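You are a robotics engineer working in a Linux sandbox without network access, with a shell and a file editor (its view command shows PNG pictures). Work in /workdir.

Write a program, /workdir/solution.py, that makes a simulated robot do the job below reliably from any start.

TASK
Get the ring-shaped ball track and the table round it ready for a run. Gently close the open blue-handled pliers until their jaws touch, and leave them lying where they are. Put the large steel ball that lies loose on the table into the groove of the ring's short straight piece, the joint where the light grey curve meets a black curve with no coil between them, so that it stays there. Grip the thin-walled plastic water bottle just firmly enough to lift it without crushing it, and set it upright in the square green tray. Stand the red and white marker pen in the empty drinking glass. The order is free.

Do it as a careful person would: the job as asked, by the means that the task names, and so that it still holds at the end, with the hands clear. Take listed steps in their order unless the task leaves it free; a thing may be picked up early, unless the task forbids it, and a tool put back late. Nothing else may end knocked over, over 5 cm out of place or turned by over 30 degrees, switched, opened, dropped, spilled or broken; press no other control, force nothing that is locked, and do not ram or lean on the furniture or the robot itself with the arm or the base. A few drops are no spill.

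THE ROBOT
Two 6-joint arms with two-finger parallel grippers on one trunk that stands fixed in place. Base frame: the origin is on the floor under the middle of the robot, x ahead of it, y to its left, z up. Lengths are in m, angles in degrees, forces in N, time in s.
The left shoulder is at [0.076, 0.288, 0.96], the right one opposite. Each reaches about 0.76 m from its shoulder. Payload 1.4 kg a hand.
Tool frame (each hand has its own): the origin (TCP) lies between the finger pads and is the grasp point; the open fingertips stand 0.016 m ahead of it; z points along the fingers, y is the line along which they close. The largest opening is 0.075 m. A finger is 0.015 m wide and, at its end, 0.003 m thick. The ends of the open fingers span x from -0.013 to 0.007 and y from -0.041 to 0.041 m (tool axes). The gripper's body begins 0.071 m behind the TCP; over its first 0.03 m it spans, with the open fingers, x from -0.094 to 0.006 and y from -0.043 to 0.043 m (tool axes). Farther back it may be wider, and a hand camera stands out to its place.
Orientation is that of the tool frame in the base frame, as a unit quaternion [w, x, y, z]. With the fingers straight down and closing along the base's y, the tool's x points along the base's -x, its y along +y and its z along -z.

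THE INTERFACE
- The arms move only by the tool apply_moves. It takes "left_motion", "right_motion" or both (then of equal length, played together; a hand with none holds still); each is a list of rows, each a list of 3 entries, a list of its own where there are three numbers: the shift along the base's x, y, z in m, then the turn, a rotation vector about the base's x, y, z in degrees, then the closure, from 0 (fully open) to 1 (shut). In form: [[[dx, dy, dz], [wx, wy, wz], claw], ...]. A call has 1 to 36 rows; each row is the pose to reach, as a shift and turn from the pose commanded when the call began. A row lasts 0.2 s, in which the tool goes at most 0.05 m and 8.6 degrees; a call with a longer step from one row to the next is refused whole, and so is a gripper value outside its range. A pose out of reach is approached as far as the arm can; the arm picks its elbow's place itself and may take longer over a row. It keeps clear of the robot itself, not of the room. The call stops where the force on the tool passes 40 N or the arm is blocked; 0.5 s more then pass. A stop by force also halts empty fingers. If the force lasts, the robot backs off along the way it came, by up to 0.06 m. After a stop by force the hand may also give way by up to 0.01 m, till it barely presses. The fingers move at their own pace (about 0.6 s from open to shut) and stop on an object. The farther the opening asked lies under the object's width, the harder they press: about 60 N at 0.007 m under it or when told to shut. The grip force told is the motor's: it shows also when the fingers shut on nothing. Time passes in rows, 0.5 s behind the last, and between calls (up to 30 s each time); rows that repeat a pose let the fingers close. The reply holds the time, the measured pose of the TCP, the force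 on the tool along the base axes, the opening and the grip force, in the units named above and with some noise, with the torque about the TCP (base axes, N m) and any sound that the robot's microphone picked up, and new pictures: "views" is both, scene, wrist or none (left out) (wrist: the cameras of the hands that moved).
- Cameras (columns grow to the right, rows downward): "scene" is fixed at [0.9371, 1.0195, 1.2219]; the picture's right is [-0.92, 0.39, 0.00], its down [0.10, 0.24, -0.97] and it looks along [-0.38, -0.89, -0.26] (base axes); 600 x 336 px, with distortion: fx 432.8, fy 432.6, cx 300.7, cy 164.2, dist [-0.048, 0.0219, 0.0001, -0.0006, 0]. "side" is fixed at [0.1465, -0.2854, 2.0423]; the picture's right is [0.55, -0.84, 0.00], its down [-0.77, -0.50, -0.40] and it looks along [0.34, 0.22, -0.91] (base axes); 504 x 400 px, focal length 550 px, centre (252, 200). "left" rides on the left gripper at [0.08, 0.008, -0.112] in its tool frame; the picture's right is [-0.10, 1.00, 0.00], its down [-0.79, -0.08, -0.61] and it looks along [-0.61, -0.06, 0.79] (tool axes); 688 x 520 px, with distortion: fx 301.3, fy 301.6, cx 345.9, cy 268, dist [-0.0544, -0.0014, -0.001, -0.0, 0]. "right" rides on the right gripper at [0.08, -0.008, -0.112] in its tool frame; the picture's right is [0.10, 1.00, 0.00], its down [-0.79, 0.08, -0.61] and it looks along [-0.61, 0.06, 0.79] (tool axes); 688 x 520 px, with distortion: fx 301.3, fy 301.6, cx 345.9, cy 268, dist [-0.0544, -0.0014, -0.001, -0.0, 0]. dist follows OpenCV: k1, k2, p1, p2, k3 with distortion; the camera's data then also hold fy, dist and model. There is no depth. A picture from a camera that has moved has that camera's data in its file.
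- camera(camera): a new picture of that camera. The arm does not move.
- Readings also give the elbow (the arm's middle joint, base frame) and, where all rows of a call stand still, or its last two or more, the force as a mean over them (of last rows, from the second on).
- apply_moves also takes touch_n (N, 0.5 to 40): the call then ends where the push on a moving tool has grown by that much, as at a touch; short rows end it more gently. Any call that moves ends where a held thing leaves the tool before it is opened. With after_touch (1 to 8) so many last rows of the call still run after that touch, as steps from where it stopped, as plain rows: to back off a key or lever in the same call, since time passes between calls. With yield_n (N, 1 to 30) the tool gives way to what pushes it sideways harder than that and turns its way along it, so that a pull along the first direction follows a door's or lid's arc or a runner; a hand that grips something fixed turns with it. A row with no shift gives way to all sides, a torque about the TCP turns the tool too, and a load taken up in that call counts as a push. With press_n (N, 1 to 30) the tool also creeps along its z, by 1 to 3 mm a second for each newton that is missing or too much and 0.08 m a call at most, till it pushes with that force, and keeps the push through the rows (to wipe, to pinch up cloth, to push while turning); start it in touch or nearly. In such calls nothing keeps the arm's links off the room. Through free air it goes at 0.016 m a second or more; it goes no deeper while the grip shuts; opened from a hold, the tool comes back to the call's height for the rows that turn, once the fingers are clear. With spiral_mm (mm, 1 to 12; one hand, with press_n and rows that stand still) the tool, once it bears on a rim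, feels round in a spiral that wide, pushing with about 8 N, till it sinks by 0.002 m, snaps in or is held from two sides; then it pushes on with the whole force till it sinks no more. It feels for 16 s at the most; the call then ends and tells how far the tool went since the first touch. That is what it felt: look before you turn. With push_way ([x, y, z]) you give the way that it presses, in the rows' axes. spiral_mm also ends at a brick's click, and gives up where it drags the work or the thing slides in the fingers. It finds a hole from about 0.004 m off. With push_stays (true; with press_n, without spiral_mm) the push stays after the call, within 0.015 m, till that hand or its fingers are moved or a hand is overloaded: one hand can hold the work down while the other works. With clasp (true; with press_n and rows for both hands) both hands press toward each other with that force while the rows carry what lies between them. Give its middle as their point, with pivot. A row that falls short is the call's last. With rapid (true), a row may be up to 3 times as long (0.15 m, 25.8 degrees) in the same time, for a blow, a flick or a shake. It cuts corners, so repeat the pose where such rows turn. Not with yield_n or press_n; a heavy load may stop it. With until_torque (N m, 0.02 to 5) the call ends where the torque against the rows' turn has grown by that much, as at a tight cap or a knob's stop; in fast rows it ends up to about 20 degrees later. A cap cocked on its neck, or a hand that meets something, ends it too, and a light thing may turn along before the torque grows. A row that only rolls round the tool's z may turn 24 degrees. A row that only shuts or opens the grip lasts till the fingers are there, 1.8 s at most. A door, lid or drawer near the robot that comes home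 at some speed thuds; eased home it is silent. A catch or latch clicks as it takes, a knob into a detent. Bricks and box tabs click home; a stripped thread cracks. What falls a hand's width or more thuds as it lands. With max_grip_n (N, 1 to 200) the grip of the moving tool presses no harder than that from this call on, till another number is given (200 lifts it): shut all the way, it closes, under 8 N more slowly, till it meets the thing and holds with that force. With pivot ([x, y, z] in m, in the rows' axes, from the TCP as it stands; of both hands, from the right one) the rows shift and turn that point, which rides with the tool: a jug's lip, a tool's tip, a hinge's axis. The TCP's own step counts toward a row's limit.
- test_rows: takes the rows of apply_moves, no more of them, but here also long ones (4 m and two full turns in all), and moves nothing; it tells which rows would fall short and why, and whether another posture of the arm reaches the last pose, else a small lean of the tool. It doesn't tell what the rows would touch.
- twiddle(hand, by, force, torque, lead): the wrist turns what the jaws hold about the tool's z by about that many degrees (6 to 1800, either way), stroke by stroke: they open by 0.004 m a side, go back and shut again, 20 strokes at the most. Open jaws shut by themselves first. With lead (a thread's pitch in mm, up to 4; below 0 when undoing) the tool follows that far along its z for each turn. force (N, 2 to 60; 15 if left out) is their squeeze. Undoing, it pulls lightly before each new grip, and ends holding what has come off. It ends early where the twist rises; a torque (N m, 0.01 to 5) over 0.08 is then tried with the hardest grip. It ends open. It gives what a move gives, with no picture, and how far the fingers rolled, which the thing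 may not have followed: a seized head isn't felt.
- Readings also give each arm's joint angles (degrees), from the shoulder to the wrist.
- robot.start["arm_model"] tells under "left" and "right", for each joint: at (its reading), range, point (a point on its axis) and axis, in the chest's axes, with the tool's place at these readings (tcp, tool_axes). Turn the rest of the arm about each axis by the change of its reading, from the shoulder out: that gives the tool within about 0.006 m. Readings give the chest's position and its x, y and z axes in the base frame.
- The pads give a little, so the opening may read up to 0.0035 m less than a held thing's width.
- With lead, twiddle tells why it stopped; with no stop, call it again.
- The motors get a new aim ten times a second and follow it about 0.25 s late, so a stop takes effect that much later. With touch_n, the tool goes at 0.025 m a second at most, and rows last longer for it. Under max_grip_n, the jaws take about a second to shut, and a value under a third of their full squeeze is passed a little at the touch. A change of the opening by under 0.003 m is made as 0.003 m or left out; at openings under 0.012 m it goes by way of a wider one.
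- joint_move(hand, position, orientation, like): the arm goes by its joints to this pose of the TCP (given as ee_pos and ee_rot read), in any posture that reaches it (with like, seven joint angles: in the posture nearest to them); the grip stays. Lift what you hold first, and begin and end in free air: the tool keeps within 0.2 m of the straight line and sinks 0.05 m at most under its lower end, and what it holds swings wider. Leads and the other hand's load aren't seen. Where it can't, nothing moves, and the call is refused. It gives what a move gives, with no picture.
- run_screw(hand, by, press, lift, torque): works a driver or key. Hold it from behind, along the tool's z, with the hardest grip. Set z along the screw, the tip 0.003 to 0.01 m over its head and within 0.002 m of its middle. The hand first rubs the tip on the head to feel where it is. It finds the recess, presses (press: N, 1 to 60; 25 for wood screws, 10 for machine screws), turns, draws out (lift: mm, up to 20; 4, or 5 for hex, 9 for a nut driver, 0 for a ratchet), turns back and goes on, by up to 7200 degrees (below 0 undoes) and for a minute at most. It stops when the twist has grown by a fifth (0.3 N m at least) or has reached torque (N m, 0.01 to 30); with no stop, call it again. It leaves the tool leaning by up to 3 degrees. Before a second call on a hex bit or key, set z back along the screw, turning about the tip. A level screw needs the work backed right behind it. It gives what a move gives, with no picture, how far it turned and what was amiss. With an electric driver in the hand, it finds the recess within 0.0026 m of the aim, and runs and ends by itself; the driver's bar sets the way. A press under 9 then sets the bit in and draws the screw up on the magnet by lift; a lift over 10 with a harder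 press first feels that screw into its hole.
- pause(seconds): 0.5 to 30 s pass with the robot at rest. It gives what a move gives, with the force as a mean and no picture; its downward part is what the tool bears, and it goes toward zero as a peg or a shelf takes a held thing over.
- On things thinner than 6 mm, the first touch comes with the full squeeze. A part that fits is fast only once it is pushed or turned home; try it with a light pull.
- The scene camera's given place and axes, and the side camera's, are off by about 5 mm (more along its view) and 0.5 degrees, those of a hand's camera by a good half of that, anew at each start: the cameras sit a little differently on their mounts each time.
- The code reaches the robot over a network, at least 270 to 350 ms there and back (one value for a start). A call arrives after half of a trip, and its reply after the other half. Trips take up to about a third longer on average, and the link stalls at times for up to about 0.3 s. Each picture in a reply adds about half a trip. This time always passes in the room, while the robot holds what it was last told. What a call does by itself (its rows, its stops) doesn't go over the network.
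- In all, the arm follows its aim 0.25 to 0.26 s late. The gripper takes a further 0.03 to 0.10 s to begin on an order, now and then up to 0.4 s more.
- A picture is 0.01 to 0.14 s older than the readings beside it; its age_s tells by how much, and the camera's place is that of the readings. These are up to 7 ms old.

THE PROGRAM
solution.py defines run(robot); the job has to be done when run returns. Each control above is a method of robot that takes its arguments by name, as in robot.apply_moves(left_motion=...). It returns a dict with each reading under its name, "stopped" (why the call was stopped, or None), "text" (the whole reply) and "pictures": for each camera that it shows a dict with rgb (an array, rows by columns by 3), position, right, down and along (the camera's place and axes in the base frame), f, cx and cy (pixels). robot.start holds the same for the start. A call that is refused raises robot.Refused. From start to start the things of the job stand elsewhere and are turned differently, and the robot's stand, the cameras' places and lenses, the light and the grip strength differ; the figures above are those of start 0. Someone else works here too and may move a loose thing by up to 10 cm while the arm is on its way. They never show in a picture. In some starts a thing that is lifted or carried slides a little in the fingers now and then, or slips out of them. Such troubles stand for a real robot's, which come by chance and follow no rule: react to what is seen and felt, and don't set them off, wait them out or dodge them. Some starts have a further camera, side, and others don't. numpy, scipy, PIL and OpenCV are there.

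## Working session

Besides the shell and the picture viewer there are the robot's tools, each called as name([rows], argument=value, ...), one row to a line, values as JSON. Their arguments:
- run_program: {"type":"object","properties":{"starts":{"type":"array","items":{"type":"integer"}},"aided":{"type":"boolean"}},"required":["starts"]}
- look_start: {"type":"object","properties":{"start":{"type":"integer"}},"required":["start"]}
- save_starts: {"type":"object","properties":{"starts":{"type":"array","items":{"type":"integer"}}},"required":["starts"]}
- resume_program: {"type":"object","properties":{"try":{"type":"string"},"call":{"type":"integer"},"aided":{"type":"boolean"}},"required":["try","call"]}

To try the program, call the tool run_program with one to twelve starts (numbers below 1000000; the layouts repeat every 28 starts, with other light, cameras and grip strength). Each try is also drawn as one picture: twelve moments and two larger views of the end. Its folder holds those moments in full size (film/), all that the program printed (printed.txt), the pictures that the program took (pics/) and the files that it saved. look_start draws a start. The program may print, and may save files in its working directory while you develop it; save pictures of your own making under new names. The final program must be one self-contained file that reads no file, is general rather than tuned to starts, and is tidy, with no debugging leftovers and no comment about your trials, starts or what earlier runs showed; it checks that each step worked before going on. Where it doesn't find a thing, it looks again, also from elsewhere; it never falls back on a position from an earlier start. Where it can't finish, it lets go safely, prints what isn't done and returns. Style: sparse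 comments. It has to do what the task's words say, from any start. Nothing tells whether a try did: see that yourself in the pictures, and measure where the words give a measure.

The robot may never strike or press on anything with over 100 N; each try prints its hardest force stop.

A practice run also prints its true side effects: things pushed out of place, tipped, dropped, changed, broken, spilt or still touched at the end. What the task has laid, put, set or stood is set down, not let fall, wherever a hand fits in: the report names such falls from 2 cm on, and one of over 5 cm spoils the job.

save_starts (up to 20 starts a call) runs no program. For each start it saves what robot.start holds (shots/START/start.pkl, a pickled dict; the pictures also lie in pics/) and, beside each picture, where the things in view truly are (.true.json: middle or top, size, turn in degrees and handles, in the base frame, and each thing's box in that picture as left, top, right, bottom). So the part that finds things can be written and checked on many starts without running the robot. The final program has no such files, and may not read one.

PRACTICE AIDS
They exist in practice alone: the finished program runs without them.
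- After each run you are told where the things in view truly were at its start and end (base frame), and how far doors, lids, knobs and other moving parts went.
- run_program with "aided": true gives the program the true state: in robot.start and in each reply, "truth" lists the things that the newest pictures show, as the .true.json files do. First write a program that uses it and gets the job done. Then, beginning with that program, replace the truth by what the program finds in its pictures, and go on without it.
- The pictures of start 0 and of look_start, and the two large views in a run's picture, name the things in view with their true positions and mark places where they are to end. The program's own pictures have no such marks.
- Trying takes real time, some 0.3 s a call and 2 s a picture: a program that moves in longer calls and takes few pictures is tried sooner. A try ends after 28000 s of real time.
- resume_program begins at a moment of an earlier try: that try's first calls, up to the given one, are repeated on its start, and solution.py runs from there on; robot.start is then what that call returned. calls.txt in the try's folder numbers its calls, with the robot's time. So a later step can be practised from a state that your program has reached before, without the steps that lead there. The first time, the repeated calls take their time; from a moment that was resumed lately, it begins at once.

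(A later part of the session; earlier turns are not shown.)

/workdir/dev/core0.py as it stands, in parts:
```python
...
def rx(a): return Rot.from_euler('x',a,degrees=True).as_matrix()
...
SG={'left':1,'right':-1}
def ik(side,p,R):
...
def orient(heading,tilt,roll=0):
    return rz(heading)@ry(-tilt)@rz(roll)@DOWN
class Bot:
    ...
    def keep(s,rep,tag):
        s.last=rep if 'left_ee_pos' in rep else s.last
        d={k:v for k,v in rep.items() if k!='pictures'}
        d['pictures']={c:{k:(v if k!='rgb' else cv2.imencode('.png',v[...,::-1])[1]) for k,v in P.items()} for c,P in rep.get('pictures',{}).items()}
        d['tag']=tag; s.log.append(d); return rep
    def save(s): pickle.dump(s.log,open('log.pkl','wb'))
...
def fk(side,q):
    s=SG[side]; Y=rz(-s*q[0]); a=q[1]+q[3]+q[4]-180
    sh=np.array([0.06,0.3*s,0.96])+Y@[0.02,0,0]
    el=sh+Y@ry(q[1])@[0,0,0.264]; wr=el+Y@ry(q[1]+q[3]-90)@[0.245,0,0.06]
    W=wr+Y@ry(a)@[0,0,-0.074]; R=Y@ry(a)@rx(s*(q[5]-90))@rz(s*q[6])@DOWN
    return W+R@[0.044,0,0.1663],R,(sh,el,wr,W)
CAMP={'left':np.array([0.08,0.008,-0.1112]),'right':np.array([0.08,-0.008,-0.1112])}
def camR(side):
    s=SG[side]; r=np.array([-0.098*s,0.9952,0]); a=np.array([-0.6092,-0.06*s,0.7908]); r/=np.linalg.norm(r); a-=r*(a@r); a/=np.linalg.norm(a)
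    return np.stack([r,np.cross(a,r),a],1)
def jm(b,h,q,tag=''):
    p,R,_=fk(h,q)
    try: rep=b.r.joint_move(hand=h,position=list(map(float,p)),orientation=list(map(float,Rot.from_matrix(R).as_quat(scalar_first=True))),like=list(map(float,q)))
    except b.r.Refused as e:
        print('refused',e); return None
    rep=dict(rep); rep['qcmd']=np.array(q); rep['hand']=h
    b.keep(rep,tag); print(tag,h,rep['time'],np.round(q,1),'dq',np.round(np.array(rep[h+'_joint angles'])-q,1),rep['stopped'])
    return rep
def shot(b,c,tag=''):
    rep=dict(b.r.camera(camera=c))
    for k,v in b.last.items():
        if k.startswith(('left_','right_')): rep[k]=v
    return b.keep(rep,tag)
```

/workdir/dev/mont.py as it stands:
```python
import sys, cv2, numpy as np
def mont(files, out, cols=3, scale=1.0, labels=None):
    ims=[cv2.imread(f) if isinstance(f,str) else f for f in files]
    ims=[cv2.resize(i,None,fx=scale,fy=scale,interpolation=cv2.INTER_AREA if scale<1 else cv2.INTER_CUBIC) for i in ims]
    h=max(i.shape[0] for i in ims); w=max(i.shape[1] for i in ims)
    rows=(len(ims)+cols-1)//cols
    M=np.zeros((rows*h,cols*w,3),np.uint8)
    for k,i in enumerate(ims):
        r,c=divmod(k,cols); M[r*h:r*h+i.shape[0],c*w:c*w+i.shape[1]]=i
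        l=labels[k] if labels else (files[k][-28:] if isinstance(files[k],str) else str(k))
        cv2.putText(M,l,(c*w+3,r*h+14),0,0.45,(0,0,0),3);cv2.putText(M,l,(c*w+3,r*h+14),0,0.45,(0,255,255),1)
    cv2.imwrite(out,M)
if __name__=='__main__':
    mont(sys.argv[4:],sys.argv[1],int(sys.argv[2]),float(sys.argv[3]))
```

```bash
cd /workdir; ls -la runs runs/*; for d in runs/00[4-9]*; do echo $d; tail -5 $d/printed.txt; tail -3 $d/calls.txt; done
```

```text
runs:
total 24
drwxr-xr-x 6 agent agent 4096 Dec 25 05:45 .
drwxr-xr-x 7 agent agent 4096 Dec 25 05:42 ..
drwxr-xr-x 4 agent agent 4096 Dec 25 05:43 003_start0
drwxr-xr-x 4 agent agent 4096 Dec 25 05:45 004_start0
drwxr-xr-x 4 agent agent 4096 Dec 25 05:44 004_start1
drwxr-xr-x 4 agent agent 4096 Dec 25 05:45 004_start4

runs/003_start0:
total 5868
drwxr-xr-x 4 agent agent    4096 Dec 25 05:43 .
drwxr-xr-x 6 agent agent    4096 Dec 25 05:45 ..
-rw-r--r-- 1 agent agent     202 Jan  1  1970 calls.txt
drwxr-xr-x 2 agent agent    4096 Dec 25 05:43 film
-rw-r--r-- 1 agent agent 1106609 Jan  1  1970 film.png
-rw-r--r-- 1 agent agent 4867538 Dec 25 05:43 log.pkl
drwxr-xr-x 2 agent agent    4096 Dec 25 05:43 pics
-rw-r--r-- 1 agent agent    3432 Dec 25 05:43 printed.txt
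-rw-r--r-- 1 agent agent    3497 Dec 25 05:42 solution.py

runs/004_start0:
total 28
drwxr-xr-x 4 agent agent 4096 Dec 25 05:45 .
drwxr-xr-x 6 agent agent 4096 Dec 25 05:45 ..
drwxr-xr-x 2 agent agent 4096 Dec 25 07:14 .link
drwxr-xr-x 2 agent agent 4096 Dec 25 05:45 pics
-rw-r--r-- 1 agent agent  207 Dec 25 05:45 printed.txt
-rw-r--r-- 1 agent agent 5399 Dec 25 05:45 solution.py

runs/004_start1:
total 28
drwxr-xr-x 4 agent agent 4096 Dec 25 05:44 .
drwxr-xr-x 6 agent agent 4096 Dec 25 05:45 ..
drwxr-xr-x 2 agent agent 4096 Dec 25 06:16 .link
drwxr-xr-x 2 agent agent 4096 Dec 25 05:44 pics
-rw-r--r-- 1 agent agent  207 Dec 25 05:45 printed.txt
-rw-r--r-- 1 agent agent 5399 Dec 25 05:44 solution.py

runs/004_start4:
total 28
drwxr-xr-x 4 agent agent 4096 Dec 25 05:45 .
drwxr-xr-x 6 agent agent 4096 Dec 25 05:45 ..
drwxr-xr-x 2 agent agent 4096 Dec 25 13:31 .link
drwxr-xr-x 2 agent agent 4096 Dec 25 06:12 pics
-rw-r--r-- 1 agent agent 2612 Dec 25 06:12 printed.txt
-rw-r--r-- 1 agent agent 5399 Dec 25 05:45 solution.py
runs/004_start0
park left 1.7 [-28.4  -3.2   0.   95.4  77.9  89.4  -3.4] dq [ 0.1  0.7  0.  -0.6  0.   0.4  0.2] None
park right 3.1 [-28.4  -3.2   0.   95.4  77.9  89.4  -3.4] dq [ 0.3 -0.3  0.  -0.1 -0.6  1.1  0.8] None
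runs/004_start1
park left 1.7 [-28.4  -3.2   0.   95.4  77.9  89.4  -3.4] dq [ 0.1  0.4  0.  -0.4  0.   0.3 -0.1] None
park right 3.4 [-28.4  -3.2   0.   95.4  77.9  89.4  -3.4] dq [ 0.2  0.6  0.  -0.6  0.   0.4  0.2] None
runs/004_start4
view right 98.1 [  28.7   53.1    0.    42.3   72.7   71.  -100.1] dq [-0.2 -1.   0.   1.  -0.3  0.2 -0.4] None
view right 101.6 [ 32.7  37.3   0.   69.9  54.4  86.3 -24.2] dq [-0.2  0.6  0.  -0.4  0.1 -0.1 -0.3] None
view right 104.7 [ 37.8  40.3   0.   55.3  69.2 100.1 -13. ] dq [-0.1 -1.1  0.   0.7 -0.5 -0.2 -0.2] None
view right 108.2 [ 25.6   4.8   0.   98.8  43.6  95.9 -66.6] dq [ 0.   0.5  0.  -0.3  0.1  0.1  0.2] None
park right 111.8 [-28.4  -3.2   0.   95.4  77.9  89.4  -3.4] dq [ 0.   0.2  0.   0.7 -0.6  0.2 -0.4] Nonetail: cannot open 'runs/004_start0/calls.txt' for reading: No such file or directory
tail: cannot open 'runs/004_start1/calls.txt' for reading: No such file or directory
tail: cannot open 'runs/004_start4/calls.txt' for reading: No such file or directory
```

```bash
cd /workdir; ps aux --sort=-%cpu | head -5; cat runs/004_start4/printed.txt; ls runs/004_start4/pics | head -70 | tr '\n' ' '; cat runs/004_start4/pics/005_right.json
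```

```text
USER       PID %CPU %MEM    VSZ   RSS TTY      STAT START   TIME COMMAND
root         1  0.1  0.3  64716 12612 ?        S<Ll 05:26   0:52 /process_api --firecracker-init --addr 0.0.0.0:2024 --max-ws-buffer-size 32768 --block-local-connections --log-vsock-port 5002 --control-vsock-port 5001 --listen-vsock-port 2024 --tcp-readiness-only --auth-required
root      1365  0.1  0.0      0     0 ?        I    13:31   0:00 [kdamond.0]
root        41  0.0  0.0      0     0 ?        S    05:26   0:02 [kcompactd0]
park left 1.7 [-28.4  -3.2   0.   95.4  77.9  89.4  -3.4] dq [ 0.2  0.4  0.  -0.4  0.   0.6 -0. ] None
park right 3.1 [-28.4  -3.2   0.   95.4  77.9  89.4  -3.4] dq [ 0.2 -0.3  0.  -0.4 -0.5  0.6  0.4] None
view right 35.0 [ 50.1  62.9   0.   25.   58.  109.1 111.4] dq [ 0.6 -1.   0.   0.3 -0.1 -0.3 -0.3] None
view right 38.5 [23.6 48.6  0.  32.4 71.7 79.6 32.2] dq [-0.1  0.8  0.  -0.5 -0.2  0.6  0.2] None
view right 42.1 [ 43.4  23.3   0.   88.8  44.3 109.9  66.4] dq [-0.2  0.5  0.  -0.2 -0.4 -0.5 -0.6] None
view right 45.6 [ 34.7  31.9   0.   77.1  44.4  93.5 -18.4] dq [ 0.1 -0.5  0.   0.1  0.4  0.5  0.4] None
view right 49.0 [ 47.1  47.2   0.   54.   47.7  87.3 -71.2] dq [-0.  -0.8  0.   0.4 -0.2  0.4  0.2] None
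view right 52.4 [ 51.5  23.2   0.   92.8  28.  107.9 -85.1] dq [-0.1  0.9  0.  -0.7  0.5 -0.3  0.5] None
view right 56.0 [ 52.4  41.    0.   46.9  59.5 109.4 -50.2] dq [-0.2 -0.7  0.   0.5 -0.1 -0.3 -0.5] None
view right 59.2 [ 32.5  44.4   0.   45.3  77.4  88.2 -99.3] dq [-0.4 -0.3  0.   0.  -0.2  0.1  0.1] None
view right 62.4 [  42.5   43.1    0.    61.2   52.8   80.7 -111.6] dq [ 0.   0.1  0.  -0.  -0.4 -0.   0.4] None
view right 66.7 [27.2 32.   0.  67.6 61.9 88.7 95.5] dq [ 0.2  0.7  0.  -0.1 -0.3 -0.1 -0.3] None
view right 69.9 [ 21.2  50.1   0.   49.   78.1  88.6 101. ] dq [ 0.  -0.3  0.   0.4  0.   0.  -0.2] None
view right 74.0 [ 18.7   6.    0.  105.2  30.9  84.1 -85.2] dq [ 0.1  0.6  0.  -0.1  0.1  0.3  0.2] None
view right 77.7 [25.3 50.1  0.  48.3 65.5 80.4 25.4] dq [-0.2 -0.7  0.   0.3  0.1  0.3 -0.3] None
view right 80.8 [19.6 55.   0.  41.3 61.3 88.5 23.4] dq [ 0.1 -0.2  0.  -0.5  0.9 -0.3  0.3] None
view right 84.0 [25.1 28.9  0.  52.  81.9 74.8 42.9] dq [ 0.1 -1.3  0.   0.3 -1.1  0.1 -0.2] None
view right 87.7 [ 39.9  40.2   0.   68.4  38.8  98.2 -57.8] dq [-0.  -1.   0.  -0.4  0.1 -0.3  0.2] None
view right 90.9 [ 53.1  20.7   0.   66.7  64.1 101.2 -32. ] dq [ 0.1 -0.6  0.  -0.6 -0.4 -0.4 -0.4] None
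view right 94.4 [  21.4   15.4    0.   110.3   11.2   82.2 -107.9] dq [ 0.   0.8  0.  -0.9  0.5 -0.  -0. ] None
view right 98.1 [  28.7   53.1    0.    42.3   72.7   71.  -100.1] dq [-0.2 -1.   0.   1.  -0.3  0.2 -0.4] None
view right 101.6 [ 32.7  37.3   0.   69.9  54.4  86.3 -24.2] dq [-0.2  0.6  0.  -0.4  0.1 -0.1 -0.3] None
view right 104.7 [ 37.8  40.3   0.   55.3  69.2 100.1 -13. ] dq [-0.1 -1.1  0.   0.7 -0.5 -0.2 -0.2] None
view right 108.2 [ 25.6   4.8   0.   98.8  43.6  95.9 -66.6] dq [ 0.   0.5  0.  -0.3  0.1  0.1  0.2] None
park right 111.8 [-28.4  -3.2   0.   95.4  77.9  89.4  -3.4] dq [ 0.   0.2  0.   0.7 -0.6  0.2 -0.4] None
000_left.json 000_left.png 000_right.json 000_right.png 000_scene.json 000_scene.png 000_side.json 000_side.png 006_right.json 006_right.png 009_right.json 009_right.png 013_right.json 013_right.png 017_right.json 017_right.png 020_right.json 020_right.png 024_right.json 024_right.png 028_right.json 028_right.png 031_right.json 031_right.png 035_right.json 035_right.png 039_right.json 039_right.png 042_right.json 042_right.png 046_right.json 046_right.png 050_right.json 050_right.png 053_right.json 053_right.png 057_right.json 057_right.png 060_right.json 060_right.png 064_right.json 064_right.png 067_right.json 067_right.png 071_right.json 071_right.png 075_right.json 075_right.png 078_right.json 078_right.png 082_right.json 082_right.png cat: runs/004_start4/pics/005_right.json: No such file or directory
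```

```bash
cd /workdir; ls runs/004_start4/pics/*_right.png | wc -l; python3 dev/mont.py /tmp/a.png 4 0.66 $(ls runs/004_start4/pics/*_right.png | sed -n '2,13p'); python3 -c "
exec(open('/workdir/dev/core0.py').read())
print(fk('right',[-28.4,-3.2,0,95.4,77.9,89.4,-3.4])[0]+fk('right',[-28.4,-3.2,0,95.4,77.9,89.4,-3.4])[1]@[0.1,0,-0.11])"
```

```text
23
[ 0.1734 -0.3703  1.121 ]
```

View /tmp/a.png

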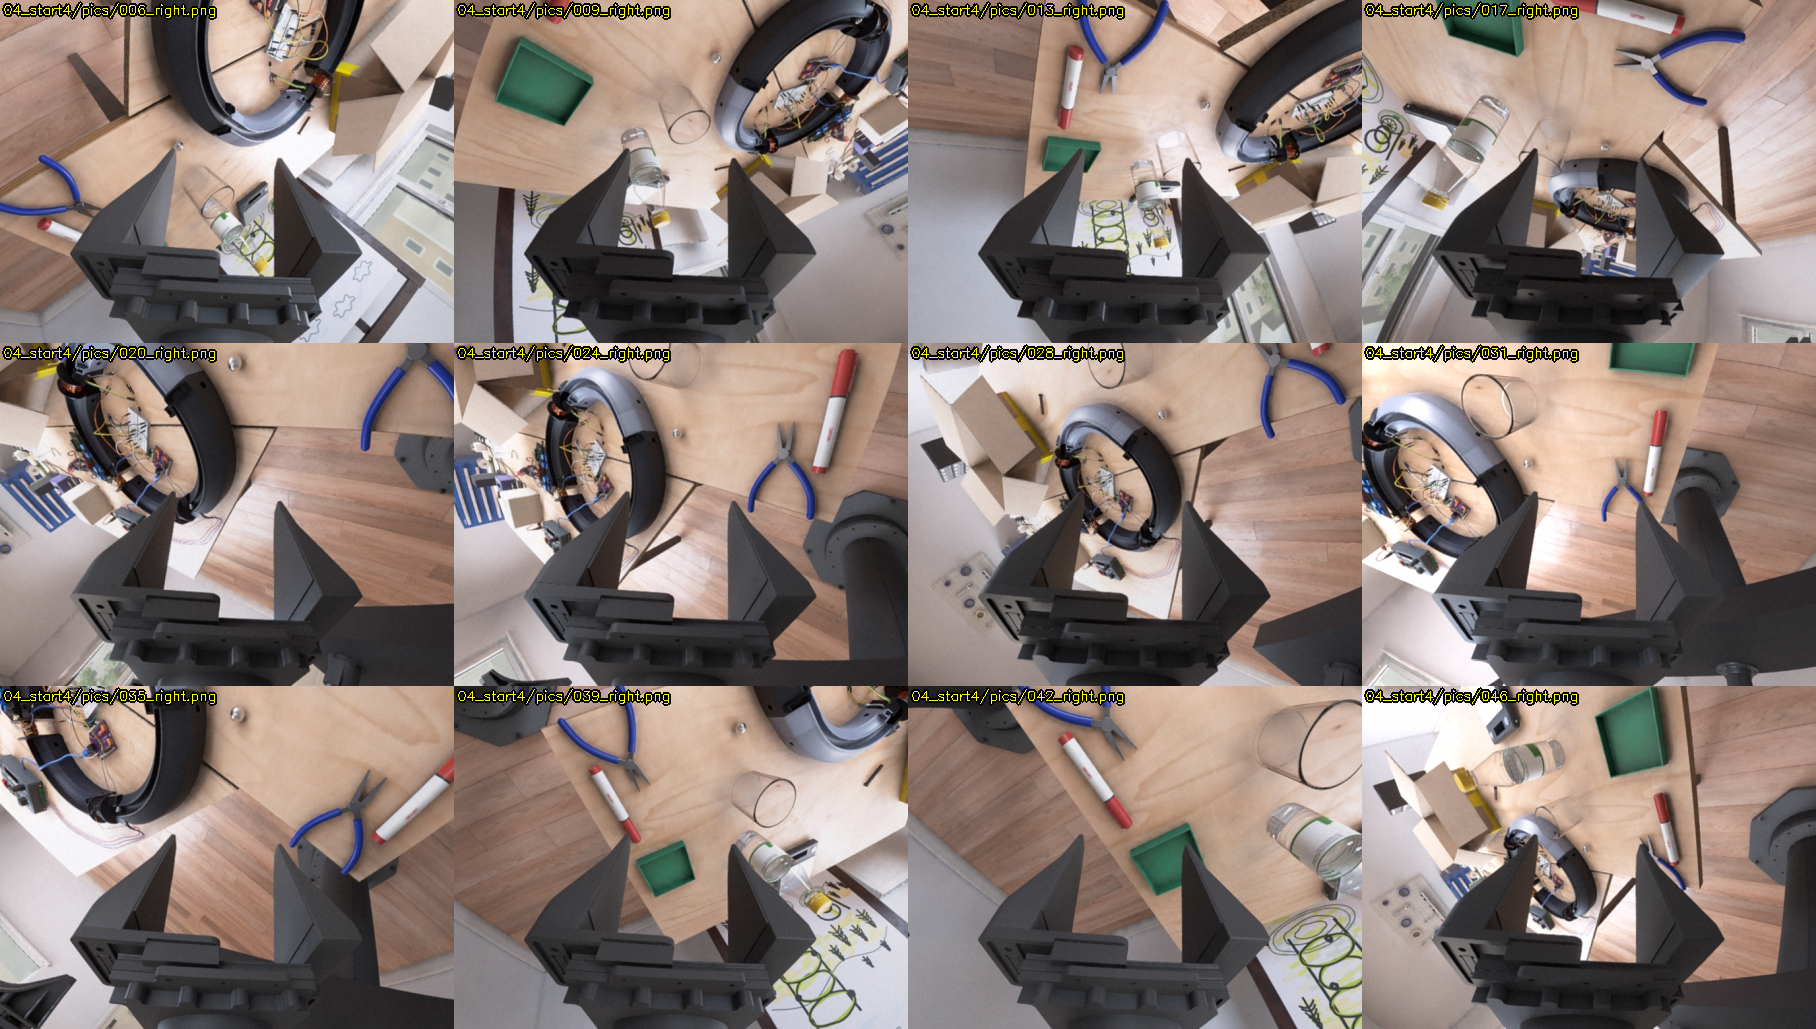

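```bash
cd /workdir; cat > dev/guard.py <<'E'

_run=run
def run(robot):
    import signal, faulthandler
    def boom(*a): raise TimeoutError('watchdog')
    try:
        signal.signal(signal.SIGALRM,boom); signal.alarm(WATCHDOG)
    except Exception as e: print('no alarm',e)
    try: faulthandler.dump_traceback_later(WATCHDOG+60,exit=True)
    except Exception as e: print('no faulthandler',e)
    try: _run(robot)
    finally:
        try: signal.alarm(0); faulthandler.cancel_dump_traceback_later()
        except Exception: pass
E
cat > dev/x2.py <<'E'
WATCHDOG=700
def lowest(h,q):
    p,R,J=fk(h,q)
    pts=[p+R@v for v in([0,0.04,0.016],[0,-0.04,0.016],[-0.094,0.045,-0.071],[-0.094,-0.045,-0.071],[0.1,0,-0.11],[0.08,0,-0.09])]+[J[2]-[0,0,0.05],J[3]-[0,0,0.05]]
    return np.array(pts)
def safe(h,q,bot,gl):
    P=lowest(h,q)
    near=np.linalg.norm(P[:,:2]-bot[:2],axis=1)<0.15
    near2=np.linalg.norm(P[:,:2]-gl[:2],axis=1)<0.1
    return np.all(P[:,2]>np.where(near,1.0,np.where(near2,0.875,0.85))) and P[:,0].min()>0.15
def run(robot):
    b=Bot(robot); rng=np.random.default_rng(int(abs(robot.start['pictures']['scene']['position'][0])*1e4))
    T={t['name']:t for t in robot.start['truth']}
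    bot=np.array(T['water bottle']['centre']); ball=np.array(T['large steel ball']['centre']); gl=np.array(T['rinsing glass']['centre']); gr=np.array(T['straight track groove']['top'])
    try:
        park={h:ik(h,np.array([0.30,0.42*SG[h],1.03]),orient(25*SG[h],10)) for h in SG}
        for h in SG: jm(b,h,park[h],'park')
        for h in('left','right'):
            q0=park[h]
            for n in range(22 if h=='left' else 14):
                close=h=='left' and n>=14
                for _ in range(2500):
                    tgt=gr if close else ball+[rng.uniform(-0.1,0.15),rng.uniform(-0.22,0.1),0]
                    R=orient(-SG[h]*rng.uniform(-10,70),rng.uniform(-30,60),rng.uniform(-118,118))@rx(rng.uniform(-25,25))
                    C=R@camR(h); ray=C@[0,-0.4,1]; ray/=np.linalg.norm(ray)
                    if ray[2]>(-0.55 if close else -0.7): continue
                    p=tgt-ray*(rng.uniform(0.14,0.22) if close else rng.uniform(0.22,0.5))-R@CAMP[h]
                    q=ik(h,p,R)
                    if q is None or q[3]<25 or abs(q[4])>84 or abs(q[6])>113: continue
                    if all(safe(h,q0+(q-q0)*t,bot,gl) for t in np.linspace(1,0.05,10)): break
                else: print('no view'); continue
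                if jm(b,h,q,'view') is None: continue
                q0=q
                b.keep(robot.pause(seconds=0.5),'rest')
                shot(b,h,'view')
            up=q0.copy(); up[1]-=15
            jm(b,h,up,'up'); jm(b,h,park[h],'park')
        print(b.last['text'])
    finally: b.save()
E
cat > dev/mock0.py <<'E'
import sys,pickle,json,glob,time,os,numpy as np
src=open('/workdir/solution.py').read(); G={}; exec(src,G)
from scipy.spatial.transform import Rotation as Rot
class Mock:
    class Refused(Exception): pass
    def __init__(s,n):
        s.start=pickle.load(open(f'/workdir/shots/{n}/start.pkl','rb'))
        s.start['truth']=[t for f in glob.glob(f'/workdir/shots/{n}/pics/*.true.json') for t in json.load(open(f))['things']]
        s.st={k:v for k,v in s.start.items() if k!='pictures'}; s.n=0
    def rep(s): s.n+=1; return dict(s.st,pictures={})
    def joint_move(s,hand,position,orientation,like=None):
        s.st[hand+'_ee_pos']=position; s.st[hand+'_ee_rot']=orientation; s.st[hand+'_joint angles']=like; return s.rep()
    def pause(s,seconds): return s.rep()
    def camera(s,camera): return dict(pictures={camera:s.start['pictures'][camera]})
    def apply_moves(s,**k): return s.rep()
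os.chdir('/tmp')
for n in sys.argv[1:]:
    t=time.time(); m=Mock(n); G['run'](m); print('calls',m.n,'time',time.time()-t)
E
cat dev/core0.py dev/x2.py dev/guard.py > solution.py; timeout 200 python3 dev/mock0.py 0 1 | grep -v -e '^left_' -e '^right_' | cut -c1-70 | awk 'NR%6==0 || /calls|no view/'
```

```text
view left 0.0 [22.3 34.8  0.  80.7 40.1 80.7  7. ] dq [0. 0. 0. 0. 0. 
view left 0.0 [  24.9   33.6    0.    89.3   22.1   89.5 -108.4] dq [0
view left 0.0 [ 7.1 48.9  0.  63.  35.2 91.6 39.7] dq [0. 0. 0. 0. 0. 
view left 0.0 [ 4.9 53.9  0.  54.5 38.5 78.6  8. ] dq [0. 0. 0. 0. 0. 
view right 0.0 [ 31.6  63.8   0.   31.9  66.7  98.2 -70.5] dq [0. 0. 0
view right 0.0 [ 64.5  30.1   0.   77.6  49.6 119.4 -45.3] dq [0. 0. 0
park right 0.0 [-26.5   0.6   0.   91.7  77.7  89.7  -1.5] dq [0. 0. 0
calls 78 time 0.8993852138519287
park right 0.0 [-26.5   0.6   0.   91.7  77.7  89.7  -1.5] dq [0. 0. 0
view left 0.0 [ 25.5  27.3   0.   98.5  30.1  96.9 -79.8] dq [0. 0. 0.
view left 0.0 [ 55.1  21.5   0.  108.8  16.2 119.5 -68. ] dq [0. 0. 0.
view left 0.0 [  8.   47.5   0.   62.   49.   63.3 -73. ] dq [0. 0. 0.
park left 0.0 [-26.5   0.6   0.   91.7  77.7  89.7  -1.5] dq [0. 0. 0.
view right 0.0 [ 33.7  25.8   0.   84.5  42.1 112.9 -45.1] dq [0. 0. 0
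view right 0.0 [35.5 15.3  0.  98.4 47.1 92.7 77. ] dq [0. 0. 0. 0. 0.
chest position: [-0.0, -0.0001, 0.96]
calls 78 time 0.8498108386993408
```

run_program(starts=[0,1], aided=true)

```text
start 0: the program ran to its end; ended at 138 s after 114 calls; force stops 0; side effects: none; picture: runs/005_start0/film.png
truly, at the start (base frame, m): pliers handle middle [0.409, -0.009, 0.755], turned to 25.0 degrees (shut 0.0, open 30.0); large steel ball middle [0.569, 0.082, 0.759], turned 27.0 degrees; straight track groove top [0.655, 0.192, 0.791], turned -10.0 degrees; water bottle middle [0.74, -0.22, 0.856], turned -77.0 degrees; pin tray top [0.601, -0.163, 0.752], turned -135.0 degrees; marker pen middle [0.638, -0.028, 0.759], turned 108.0 degrees; rinsing glass middle [0.769, 0.03, 0.796], turned -38.0 degrees; pin tray middle [0.601, -0.163, 0.76], turned -135.0 degrees; long-nose pliers middle [0.446, 0.021, 0.755], turned -45.0 degrees; lid middle [0.74, -0.22, 0.96], turned -78.0 degrees; speckled track curve middle [0.554, 0.266, 0.787], turned -135.0 degrees
truly, at the end (base frame, m): pliers handle middle [0.409, -0.009, 0.755], turned to 25.0 degrees (shut 0.0, open 30.0); large steel ball middle [0.569, 0.082, 0.759], turned 27.0 degrees; straight track groove top [0.655, 0.192, 0.791], turned -10.0 degrees; water bottle middle [0.74, -0.22, 0.856], turned -77.0 degrees; pin tray top [0.601, -0.163, 0.752], turned -135.0 degrees; marker pen middle [0.638, -0.028, 0.759], turned 108.0 degrees; rinsing glass middle [0.769, 0.03, 0.796], turned -38.0 degrees; coil lead middle [0.483, 0.424, 0.796]; taped coil middle [0.517, 0.4, 0.789], turned -98.0 degrees; sensor wire middle [0.46, 0.597, 0.754]; sensor wire middle [0.468, 0.597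, 0.755]; sensor wire middle [0.581, 0.379, 0.792]; sensor wire middle [0.581, 0.366, 0.791]; coil lead middle [0.489, 0.61, 0.754]; coil lead middle [0.478, 0.617, 0.752]; speckled track curve middle [0.554, 0.266, 0.787], turned -135.0 degrees
truly, parts that move: pliers handle turns from 0 (shut) to 30 (open) degrees: 25 at the start, 25 to 25 on the way, 25 at the end; tare button slides from 0 (shut) to 2 (open) mm: -0 at the start, -0 to -0 on the way, -0 at the end
left 83.9 [-26.5   0.6   0.   91.7  77.7  89.7  -1.5] dq [ 0.1 -0.1  0.   0.   0.3 -0.   0.2] None
view right 85.5 [ 20.9  22.8   0.  111.6   6.   85.   88.2] dq [ 0.1 -0.6  0.  -0.7  0.5  0.1 -0.2] None
view right 88.7 [ 12.   13.8   0.  101.9  35.1  78.8  72. ] dq [ 0.1  0.6  0.  -0.1 -0.1  0.5  0.1] None
view right 92.8 [ 28.6   6.3   0.   97.8  39.4  88.  -98.8] dq [-0.2  0.6  0.   0.7 -0.5 -0.4  0.4] None
view right 96.5 [ 31.6  63.8   0.   31.9  66.7  98.2 -70.5] dq [-0.2 -0.5  0.  -0.7  0.4 -0.2 -0.5] None
view right 100.0 [ 31.3  44.9   0.   65.5  43.9  96.6 -74.3] dq [-0.   0.8  0.   0.7 -0.3  0.4  0.3] None
view right 103.8 [20.  22.8  0.  80.2 49.2 72.4 57.9] dq [ 0.1  0.7  0.  -0.1 -0.5  0.3 -0.3] None
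view right 107.0 [19.6 41.2  0.  58.7 62.5 82.2 93.9] dq [ 0.1 -0.7  0.   0.9 -0.5 -0.4 -0.4] None
view right 110.6 [ 25.5  19.2   0.  108.5  17.2  83.6  96. ] dq [-0.1  0.9  0.  -0.9  0.3 -0.3 -0.2] None
view right 113.8 [ 36.7  11.    0.  101.3  36.6  94.7 101.1] dq [-0.1  0.2  0.   1.  -0.9 -0.3 -0.3] None
view right 117.7 [ 64.5  30.1   0.   77.6  49.6 119.4 -45.3] dq [ 0.  -0.8  0.   0.7 -0.5 -0.4  0.2] None
view right 121.3 [ 36.4  36.4   0.   67.   56.7 100.1  54. ] dq [ 0.1 -0.8  0.   0.8 -0.5  0.4  0. ] None
view right 125.2 [ 42.3  20.6   0.   92.8  25.3 102.5 -94.8] dq [-0.2  0.8  0.  -0.4  0.6 -0.4  0.3] None
view right 129.0 [ 40.6  49.3   0.   26.1  82.3  80.8 -47.6] dq [ 0.2 -0.7  0.  -0.1 -0.1  0.2 -0.3] None
view right 133.1 [ 34.9  -9.6   0.  118.1  40.1 101.   96.1] dq [ 0.2  0.4  0.  -0.2  0.  -0.4 -0.1] None
up right 136.3 [ 34.9 -24.6   0.  118.1  40.1 101.   96.1] dq [-0.1  0.1  0.   0.3 -0.2 -0.3  0.1] None
park right 138.1 [-26.5   0.6   0.   91.7  77.7  89.7  -1.5] dq [ 0.1 -0.6  0.   0.7 -0.4  0.5  0.5] None
time: 138.1
left_ee_pos: [0.2997, 0.4197, 1.0309]
left_ee_rot: [0.084, -0.217, 0.972, 0.019]
left_wrist_force: [-0.8, -0.4, -0.6]
left_wrist_torque: [0.0, 0.04, 0.02]
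left_finger_gap: 0.075
left_grip_force: 0.1
left_joint angles: [-26.5, 0.5, 0.0, 91.6, 78.0, 89.7, -1.3]
left_elbow: [0.08, 0.3101, 1.224]
right_ee_pos: [0.2986, -0.4203, 1.0298]
right_ee_rot: [0.087, 0.219, 0.971, -0.023]
right_wrist_force: [-3.2, 2.9, -3.8]
right_wrist_torque: [-0.08, -0.03, -0.13]
right_finger_gap: 0.075
right_grip_force: 0.1
right_joint angles: [-26.4, 0.0, 0.0, 92.4, 77.3, 90.2, -1.0]
right_elbow: [0.078, -0.309, 1.2239]
chest position: [-0.0001, 0.0001, 0.96]
chest axes: [[1.0, -0.0001, 0.0], [0.0001, 1.0, 0.0], [0.0, 0.0, 1.0]]

start 1: the program ran to its end; ended at 138 s after 114 calls; force stops 0; side effects: none; picture: runs/005_start1/film.png
truly, at the start (base frame, m): pliers handle middle [0.374, -0.044, 0.755], turned to 25.0 degrees (shut 0.0, open 30.0); large steel ball middle [0.532, 0.081, 0.759], turned -119.0 degrees; straight track groove top [0.62, 0.156, 0.791], turned -10.0 degrees; water bottle middle [0.736, -0.228, 0.856], turned 33.0 degrees; pin tray top [0.566, -0.198, 0.752], turned -135.0 degrees; marker pen middle [0.463, -0.129, 0.759], turned 29.0 degrees; rinsing glass middle [0.643, -0.026, 0.796], turned -159.0 degrees; long-nose pliers middle [0.41, -0.014, 0.755], turned -45.0 degrees; speckled track curve middle [0.518, 0.231, 0.787], turned -135.0 degrees; pin tray middle [0.566, -0.198, 0.76], turned -135.0 degrees; steel ball middle [0.478, 0.341, 0.798], turned -135.0 degrees; coil lead middle [0.448, 0.388, 0.796]; taped coil middle [0.482, 0.365, 0.789], turned -98.0 degrees; sensor wire middle [0.545, 0.331, 0.791]; sensor wire middle [0.546, 0.344, 0.792]; straight track piece middle [0.619, 0.152, 0.781], turned -10.0 degrees
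truly, at the end (base frame, m): pliers handle middle [0.374, -0.044, 0.755], turned to 25.0 degrees (shut 0.0, open 30.0); large steel ball middle [0.532, 0.081, 0.759], turned -119.0 degrees; straight track groove top [0.62, 0.156, 0.791], turned -10.0 degrees; water bottle middle [0.736, -0.228, 0.856], turned 33.0 degrees; pin tray top [0.566, -0.198, 0.752], turned -135.0 degrees; marker pen middle [0.463, -0.129, 0.759], turned 29.0 degrees; rinsing glass middle [0.643, -0.026, 0.796], turned -159.0 degrees; steel ball middle [0.478, 0.341, 0.798], turned -135.0 degrees; taped coil middle [0.482, 0.365, 0.789], turned -98.0 degrees; sensor wire middle [0.425, 0.562, 0.754]; sensor wire middle [0.433, 0.562, 0.755]; coil lead middle [0.442, 0.582, 0.752]; charcoal track curve middle [0.56, 0.483, 0.783], turned -135.0 degrees; speckled track curve middle [0.518, 0.231, 0.787], turned -135.0 degrees; jumper wire middle [0.621, 0.35, 0.796]; wire offcut middle [0.572, 0.298, 0.75], turned -135.0 degrees
truly, parts that move: pliers handle turns from 0 (shut) to 30 (open) degrees: 25 at the start, 25 to 25 on the way, 25 at the end
park left 84.2 [-26.5   0.6   0.   91.7  77.7  89.7  -1.5] dq [ 0.3  0.7  0.  -1.1  0.4  0.1 -0.3] None
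view right 86.1 [ 47.7  21.3   0.   96.7  38.9 106.1  46.9] dq [ 0.  -0.6  0.  -0.4  0.1 -0.3 -0.3] None
view right 89.9 [  18.7    3.2    0.   114.3   28.6   83.8 -106.3] dq [ 0.2  0.5  0.  -0.3  0.2  0.1  0.1] None
view right 94.1 [ 41.7  20.1   0.   63.9  81.8 106.4 100.5] dq [-0.2 -0.6  0.   0.6 -0.4 -0.4 -0.3] None
view right 97.9 [ 17.4  29.5   0.   81.2  39.3  80.6 -51.4] dq [ 0.1 -0.7  0.  -0.4  0.5  0.3  0.3] None
view right 101.2 [ 42.4  47.3   0.   55.   47.9  84.3 -43.5] dq [ 0.6 -0.6  0.  -0.1 -0.1 -0.1  0.1] None
view right 104.4 [ 33.7  25.8   0.   84.5  42.1 112.9 -45.1] dq [ 0.1  0.4  0.  -0.5 -0.  -0.3  0.4] None
view right 107.7 [ 34.8  -6.    0.  107.   42.2  98.7 -77.6] dq [-0.1  0.1  0.  -0.2 -0.4  0.3  0.3] None
view right 111.2 [ 7.   7.8  0.  88.  62.6 76.6 30.8] dq [ 0.  -0.2  0.   0.3 -0.2  0.1 -0.1] None
view right 114.8 [ 66.   47.1   0.   66.2  49.6 118.5 -54.9] dq [ 0.2 -0.6  0.   0.1 -0.1 -0.4  0.4] None
view right 118.4 [27.5  3.2  0.  89.7 70.  90.3 55.8] dq [ 0.2  0.4  0.  -0.4 -0.4  0.4 -0. ] None
view right 122.2 [ 29.2  13.    0.   93.1  61.2  86.5 -87.2] dq [-0.1 -0.6  0.  -0.2  0.2  0.2  0.2] None
view right 126.1 [35.5 15.3  0.  98.4 47.1 92.7 77. ] dq [-0.3 -0.4  0.  -0.6  0.6 -0.3 -0.2] None
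view right 129.3 [ 7.  13.1  0.  99.3 37.1 70.  79.9] dq [-0.   0.7  0.  -0.1  0.   0.1 -0.3] None
view right 132.9 [ 41.   56.9   0.   45.6  54.   98.6 -17.2] dq [ 0.3 -0.7  0.   0.6 -0.3 -0.2  0.2] None
up right 135.9 [ 41.   41.9   0.   45.6  54.   98.6 -17.2] dq [ 0.1 -0.8  0.  -0.3 -0.2 -0.2  0.1] None
park right 137.8 [-26.5   0.6   0.   91.7  77.7  89.7  -1.5] dq [ 0.3  0.5  0.  -0.2 -0.5  0.6 -0.1] None
time: 137.8
left_ee_pos: [0.2997, 0.4202, 1.0292]
left_ee_rot: [0.082, -0.214, 0.973, 0.019]
left_wrist_force: [1.8, 0.1, 0.2]
left_wrist_torque: [-0.02, 0.05, 0.02]
left_finger_gap: 0.0752
left_grip_force: 0.0
left_joint angles: [-26.5, 0.9, 0.0, 91.6, 77.9, 89.8, -1.6]
left_elbow: [0.0811, 0.3109, 1.2239]
right_ee_pos: [0.3026, -0.422, 1.0288]
right_ee_rot: [0.086, 0.212, 0.973, -0.024]
right_wrist_force: [6.3, -1.8, 3.9]
right_wrist_torque: [-0.03, 0.04, -0.03]
right_finger_gap: 0.0752
right_grip_force: 0.1
right_joint angles: [-26.2, 1.1, 0.0, 91.5, 77.2, 90.3, -1.6]
right_elbow: [0.0821, -0.311, 1.224]
chest position: [-0.0001, -0.0001, 0.96]
chest axes: [[1.0, -0.0001, 0.0], [0.0001, 1.0, 0.0], [0.0, 0.0, 1.0]]
```

```bash
ls /workdir/runs
```

```text
003_start0
004_start0
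004_start1
004_start4
005_start0
005_start1
```

```bash
cd /workdir; cat > dev/lib0.py <<'E'
import sys,json,glob
sys.path.insert(0,'/workdir/dev')
exec(open('/workdir/dev/core0.py').read())
from mont import mont
def views(run):
    L=pickle.load(open(f'/workdir/runs/{run}/log.pkl','rb')); out=[]
    for d in L:
        for c,P in d['pictures'].items():
            V=dict(P); V['bgr']=cv2.imdecode(P['rgb'],1); V['cam']=c; V['rep']=d; V['R']=np.stack([P['right'],P['down'],P['along']],1); V['t']=np.array(P['position'])
            V['K']=np.array([[P['f'],0,P['cx']],[0,P.get('fy',P['f']),P['cy']],[0,0,1]]); V['D']=np.array(P.get('dist',np.zeros(5)),float)
            out.append(V)
    T={}
    for d in L:
        for t in d.get('truth',[]): T.setdefault(t['name']+('_top' if 'top' in t else ''),t)
    return out,T,L
def proj(V,X,R=None,t=None):
    R=V['R'] if R is None else R; t=V['t'] if t is None else t
    Y=(np.atleast_2d(X)-t)@R
    return cv2.projectPoints(Y.reshape(-1,1,3).astype(float),np.zeros(3),np.zeros(3),V['K'],V['D'])[0].reshape(-1,2)
E
python3 - <<'E'
exec(open('/workdir/dev/lib0.py').read())
ims=[];lab=[]
for run in('005_start0','005_start1'):
    Vs,T,L=views(run)
    for k,V in enumerate(Vs):
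        g=np.array(T['straight track groove_top']['top'])
        if V['cam']=='left' and np.linalg.norm(V['t']-g)<0.225:
            u=proj(V,g)[0]; im=V['bgr'].copy(); cv2.drawMarker(im,tuple(int(x) for x in u),(0,0,255),0,6)
            ims.append(cv2.convertScaleAbs(im[10:250,170:490],alpha=1.0)); lab.append(f'{run} {k} {V["t"]-g}')
print(T.get('straight track piece'))
mont(ims[:12],'/tmp/a.png',3,1.8,lab)
E
```

```text
{'name': 'straight track piece', 'centre': [0.619, 0.152, 0.781], 'size': [0.043, 0.058, 0.063], 'yaw': -10.0, 'tilt': 0, 'foot_top_z': [0.75, 0.813]}
```

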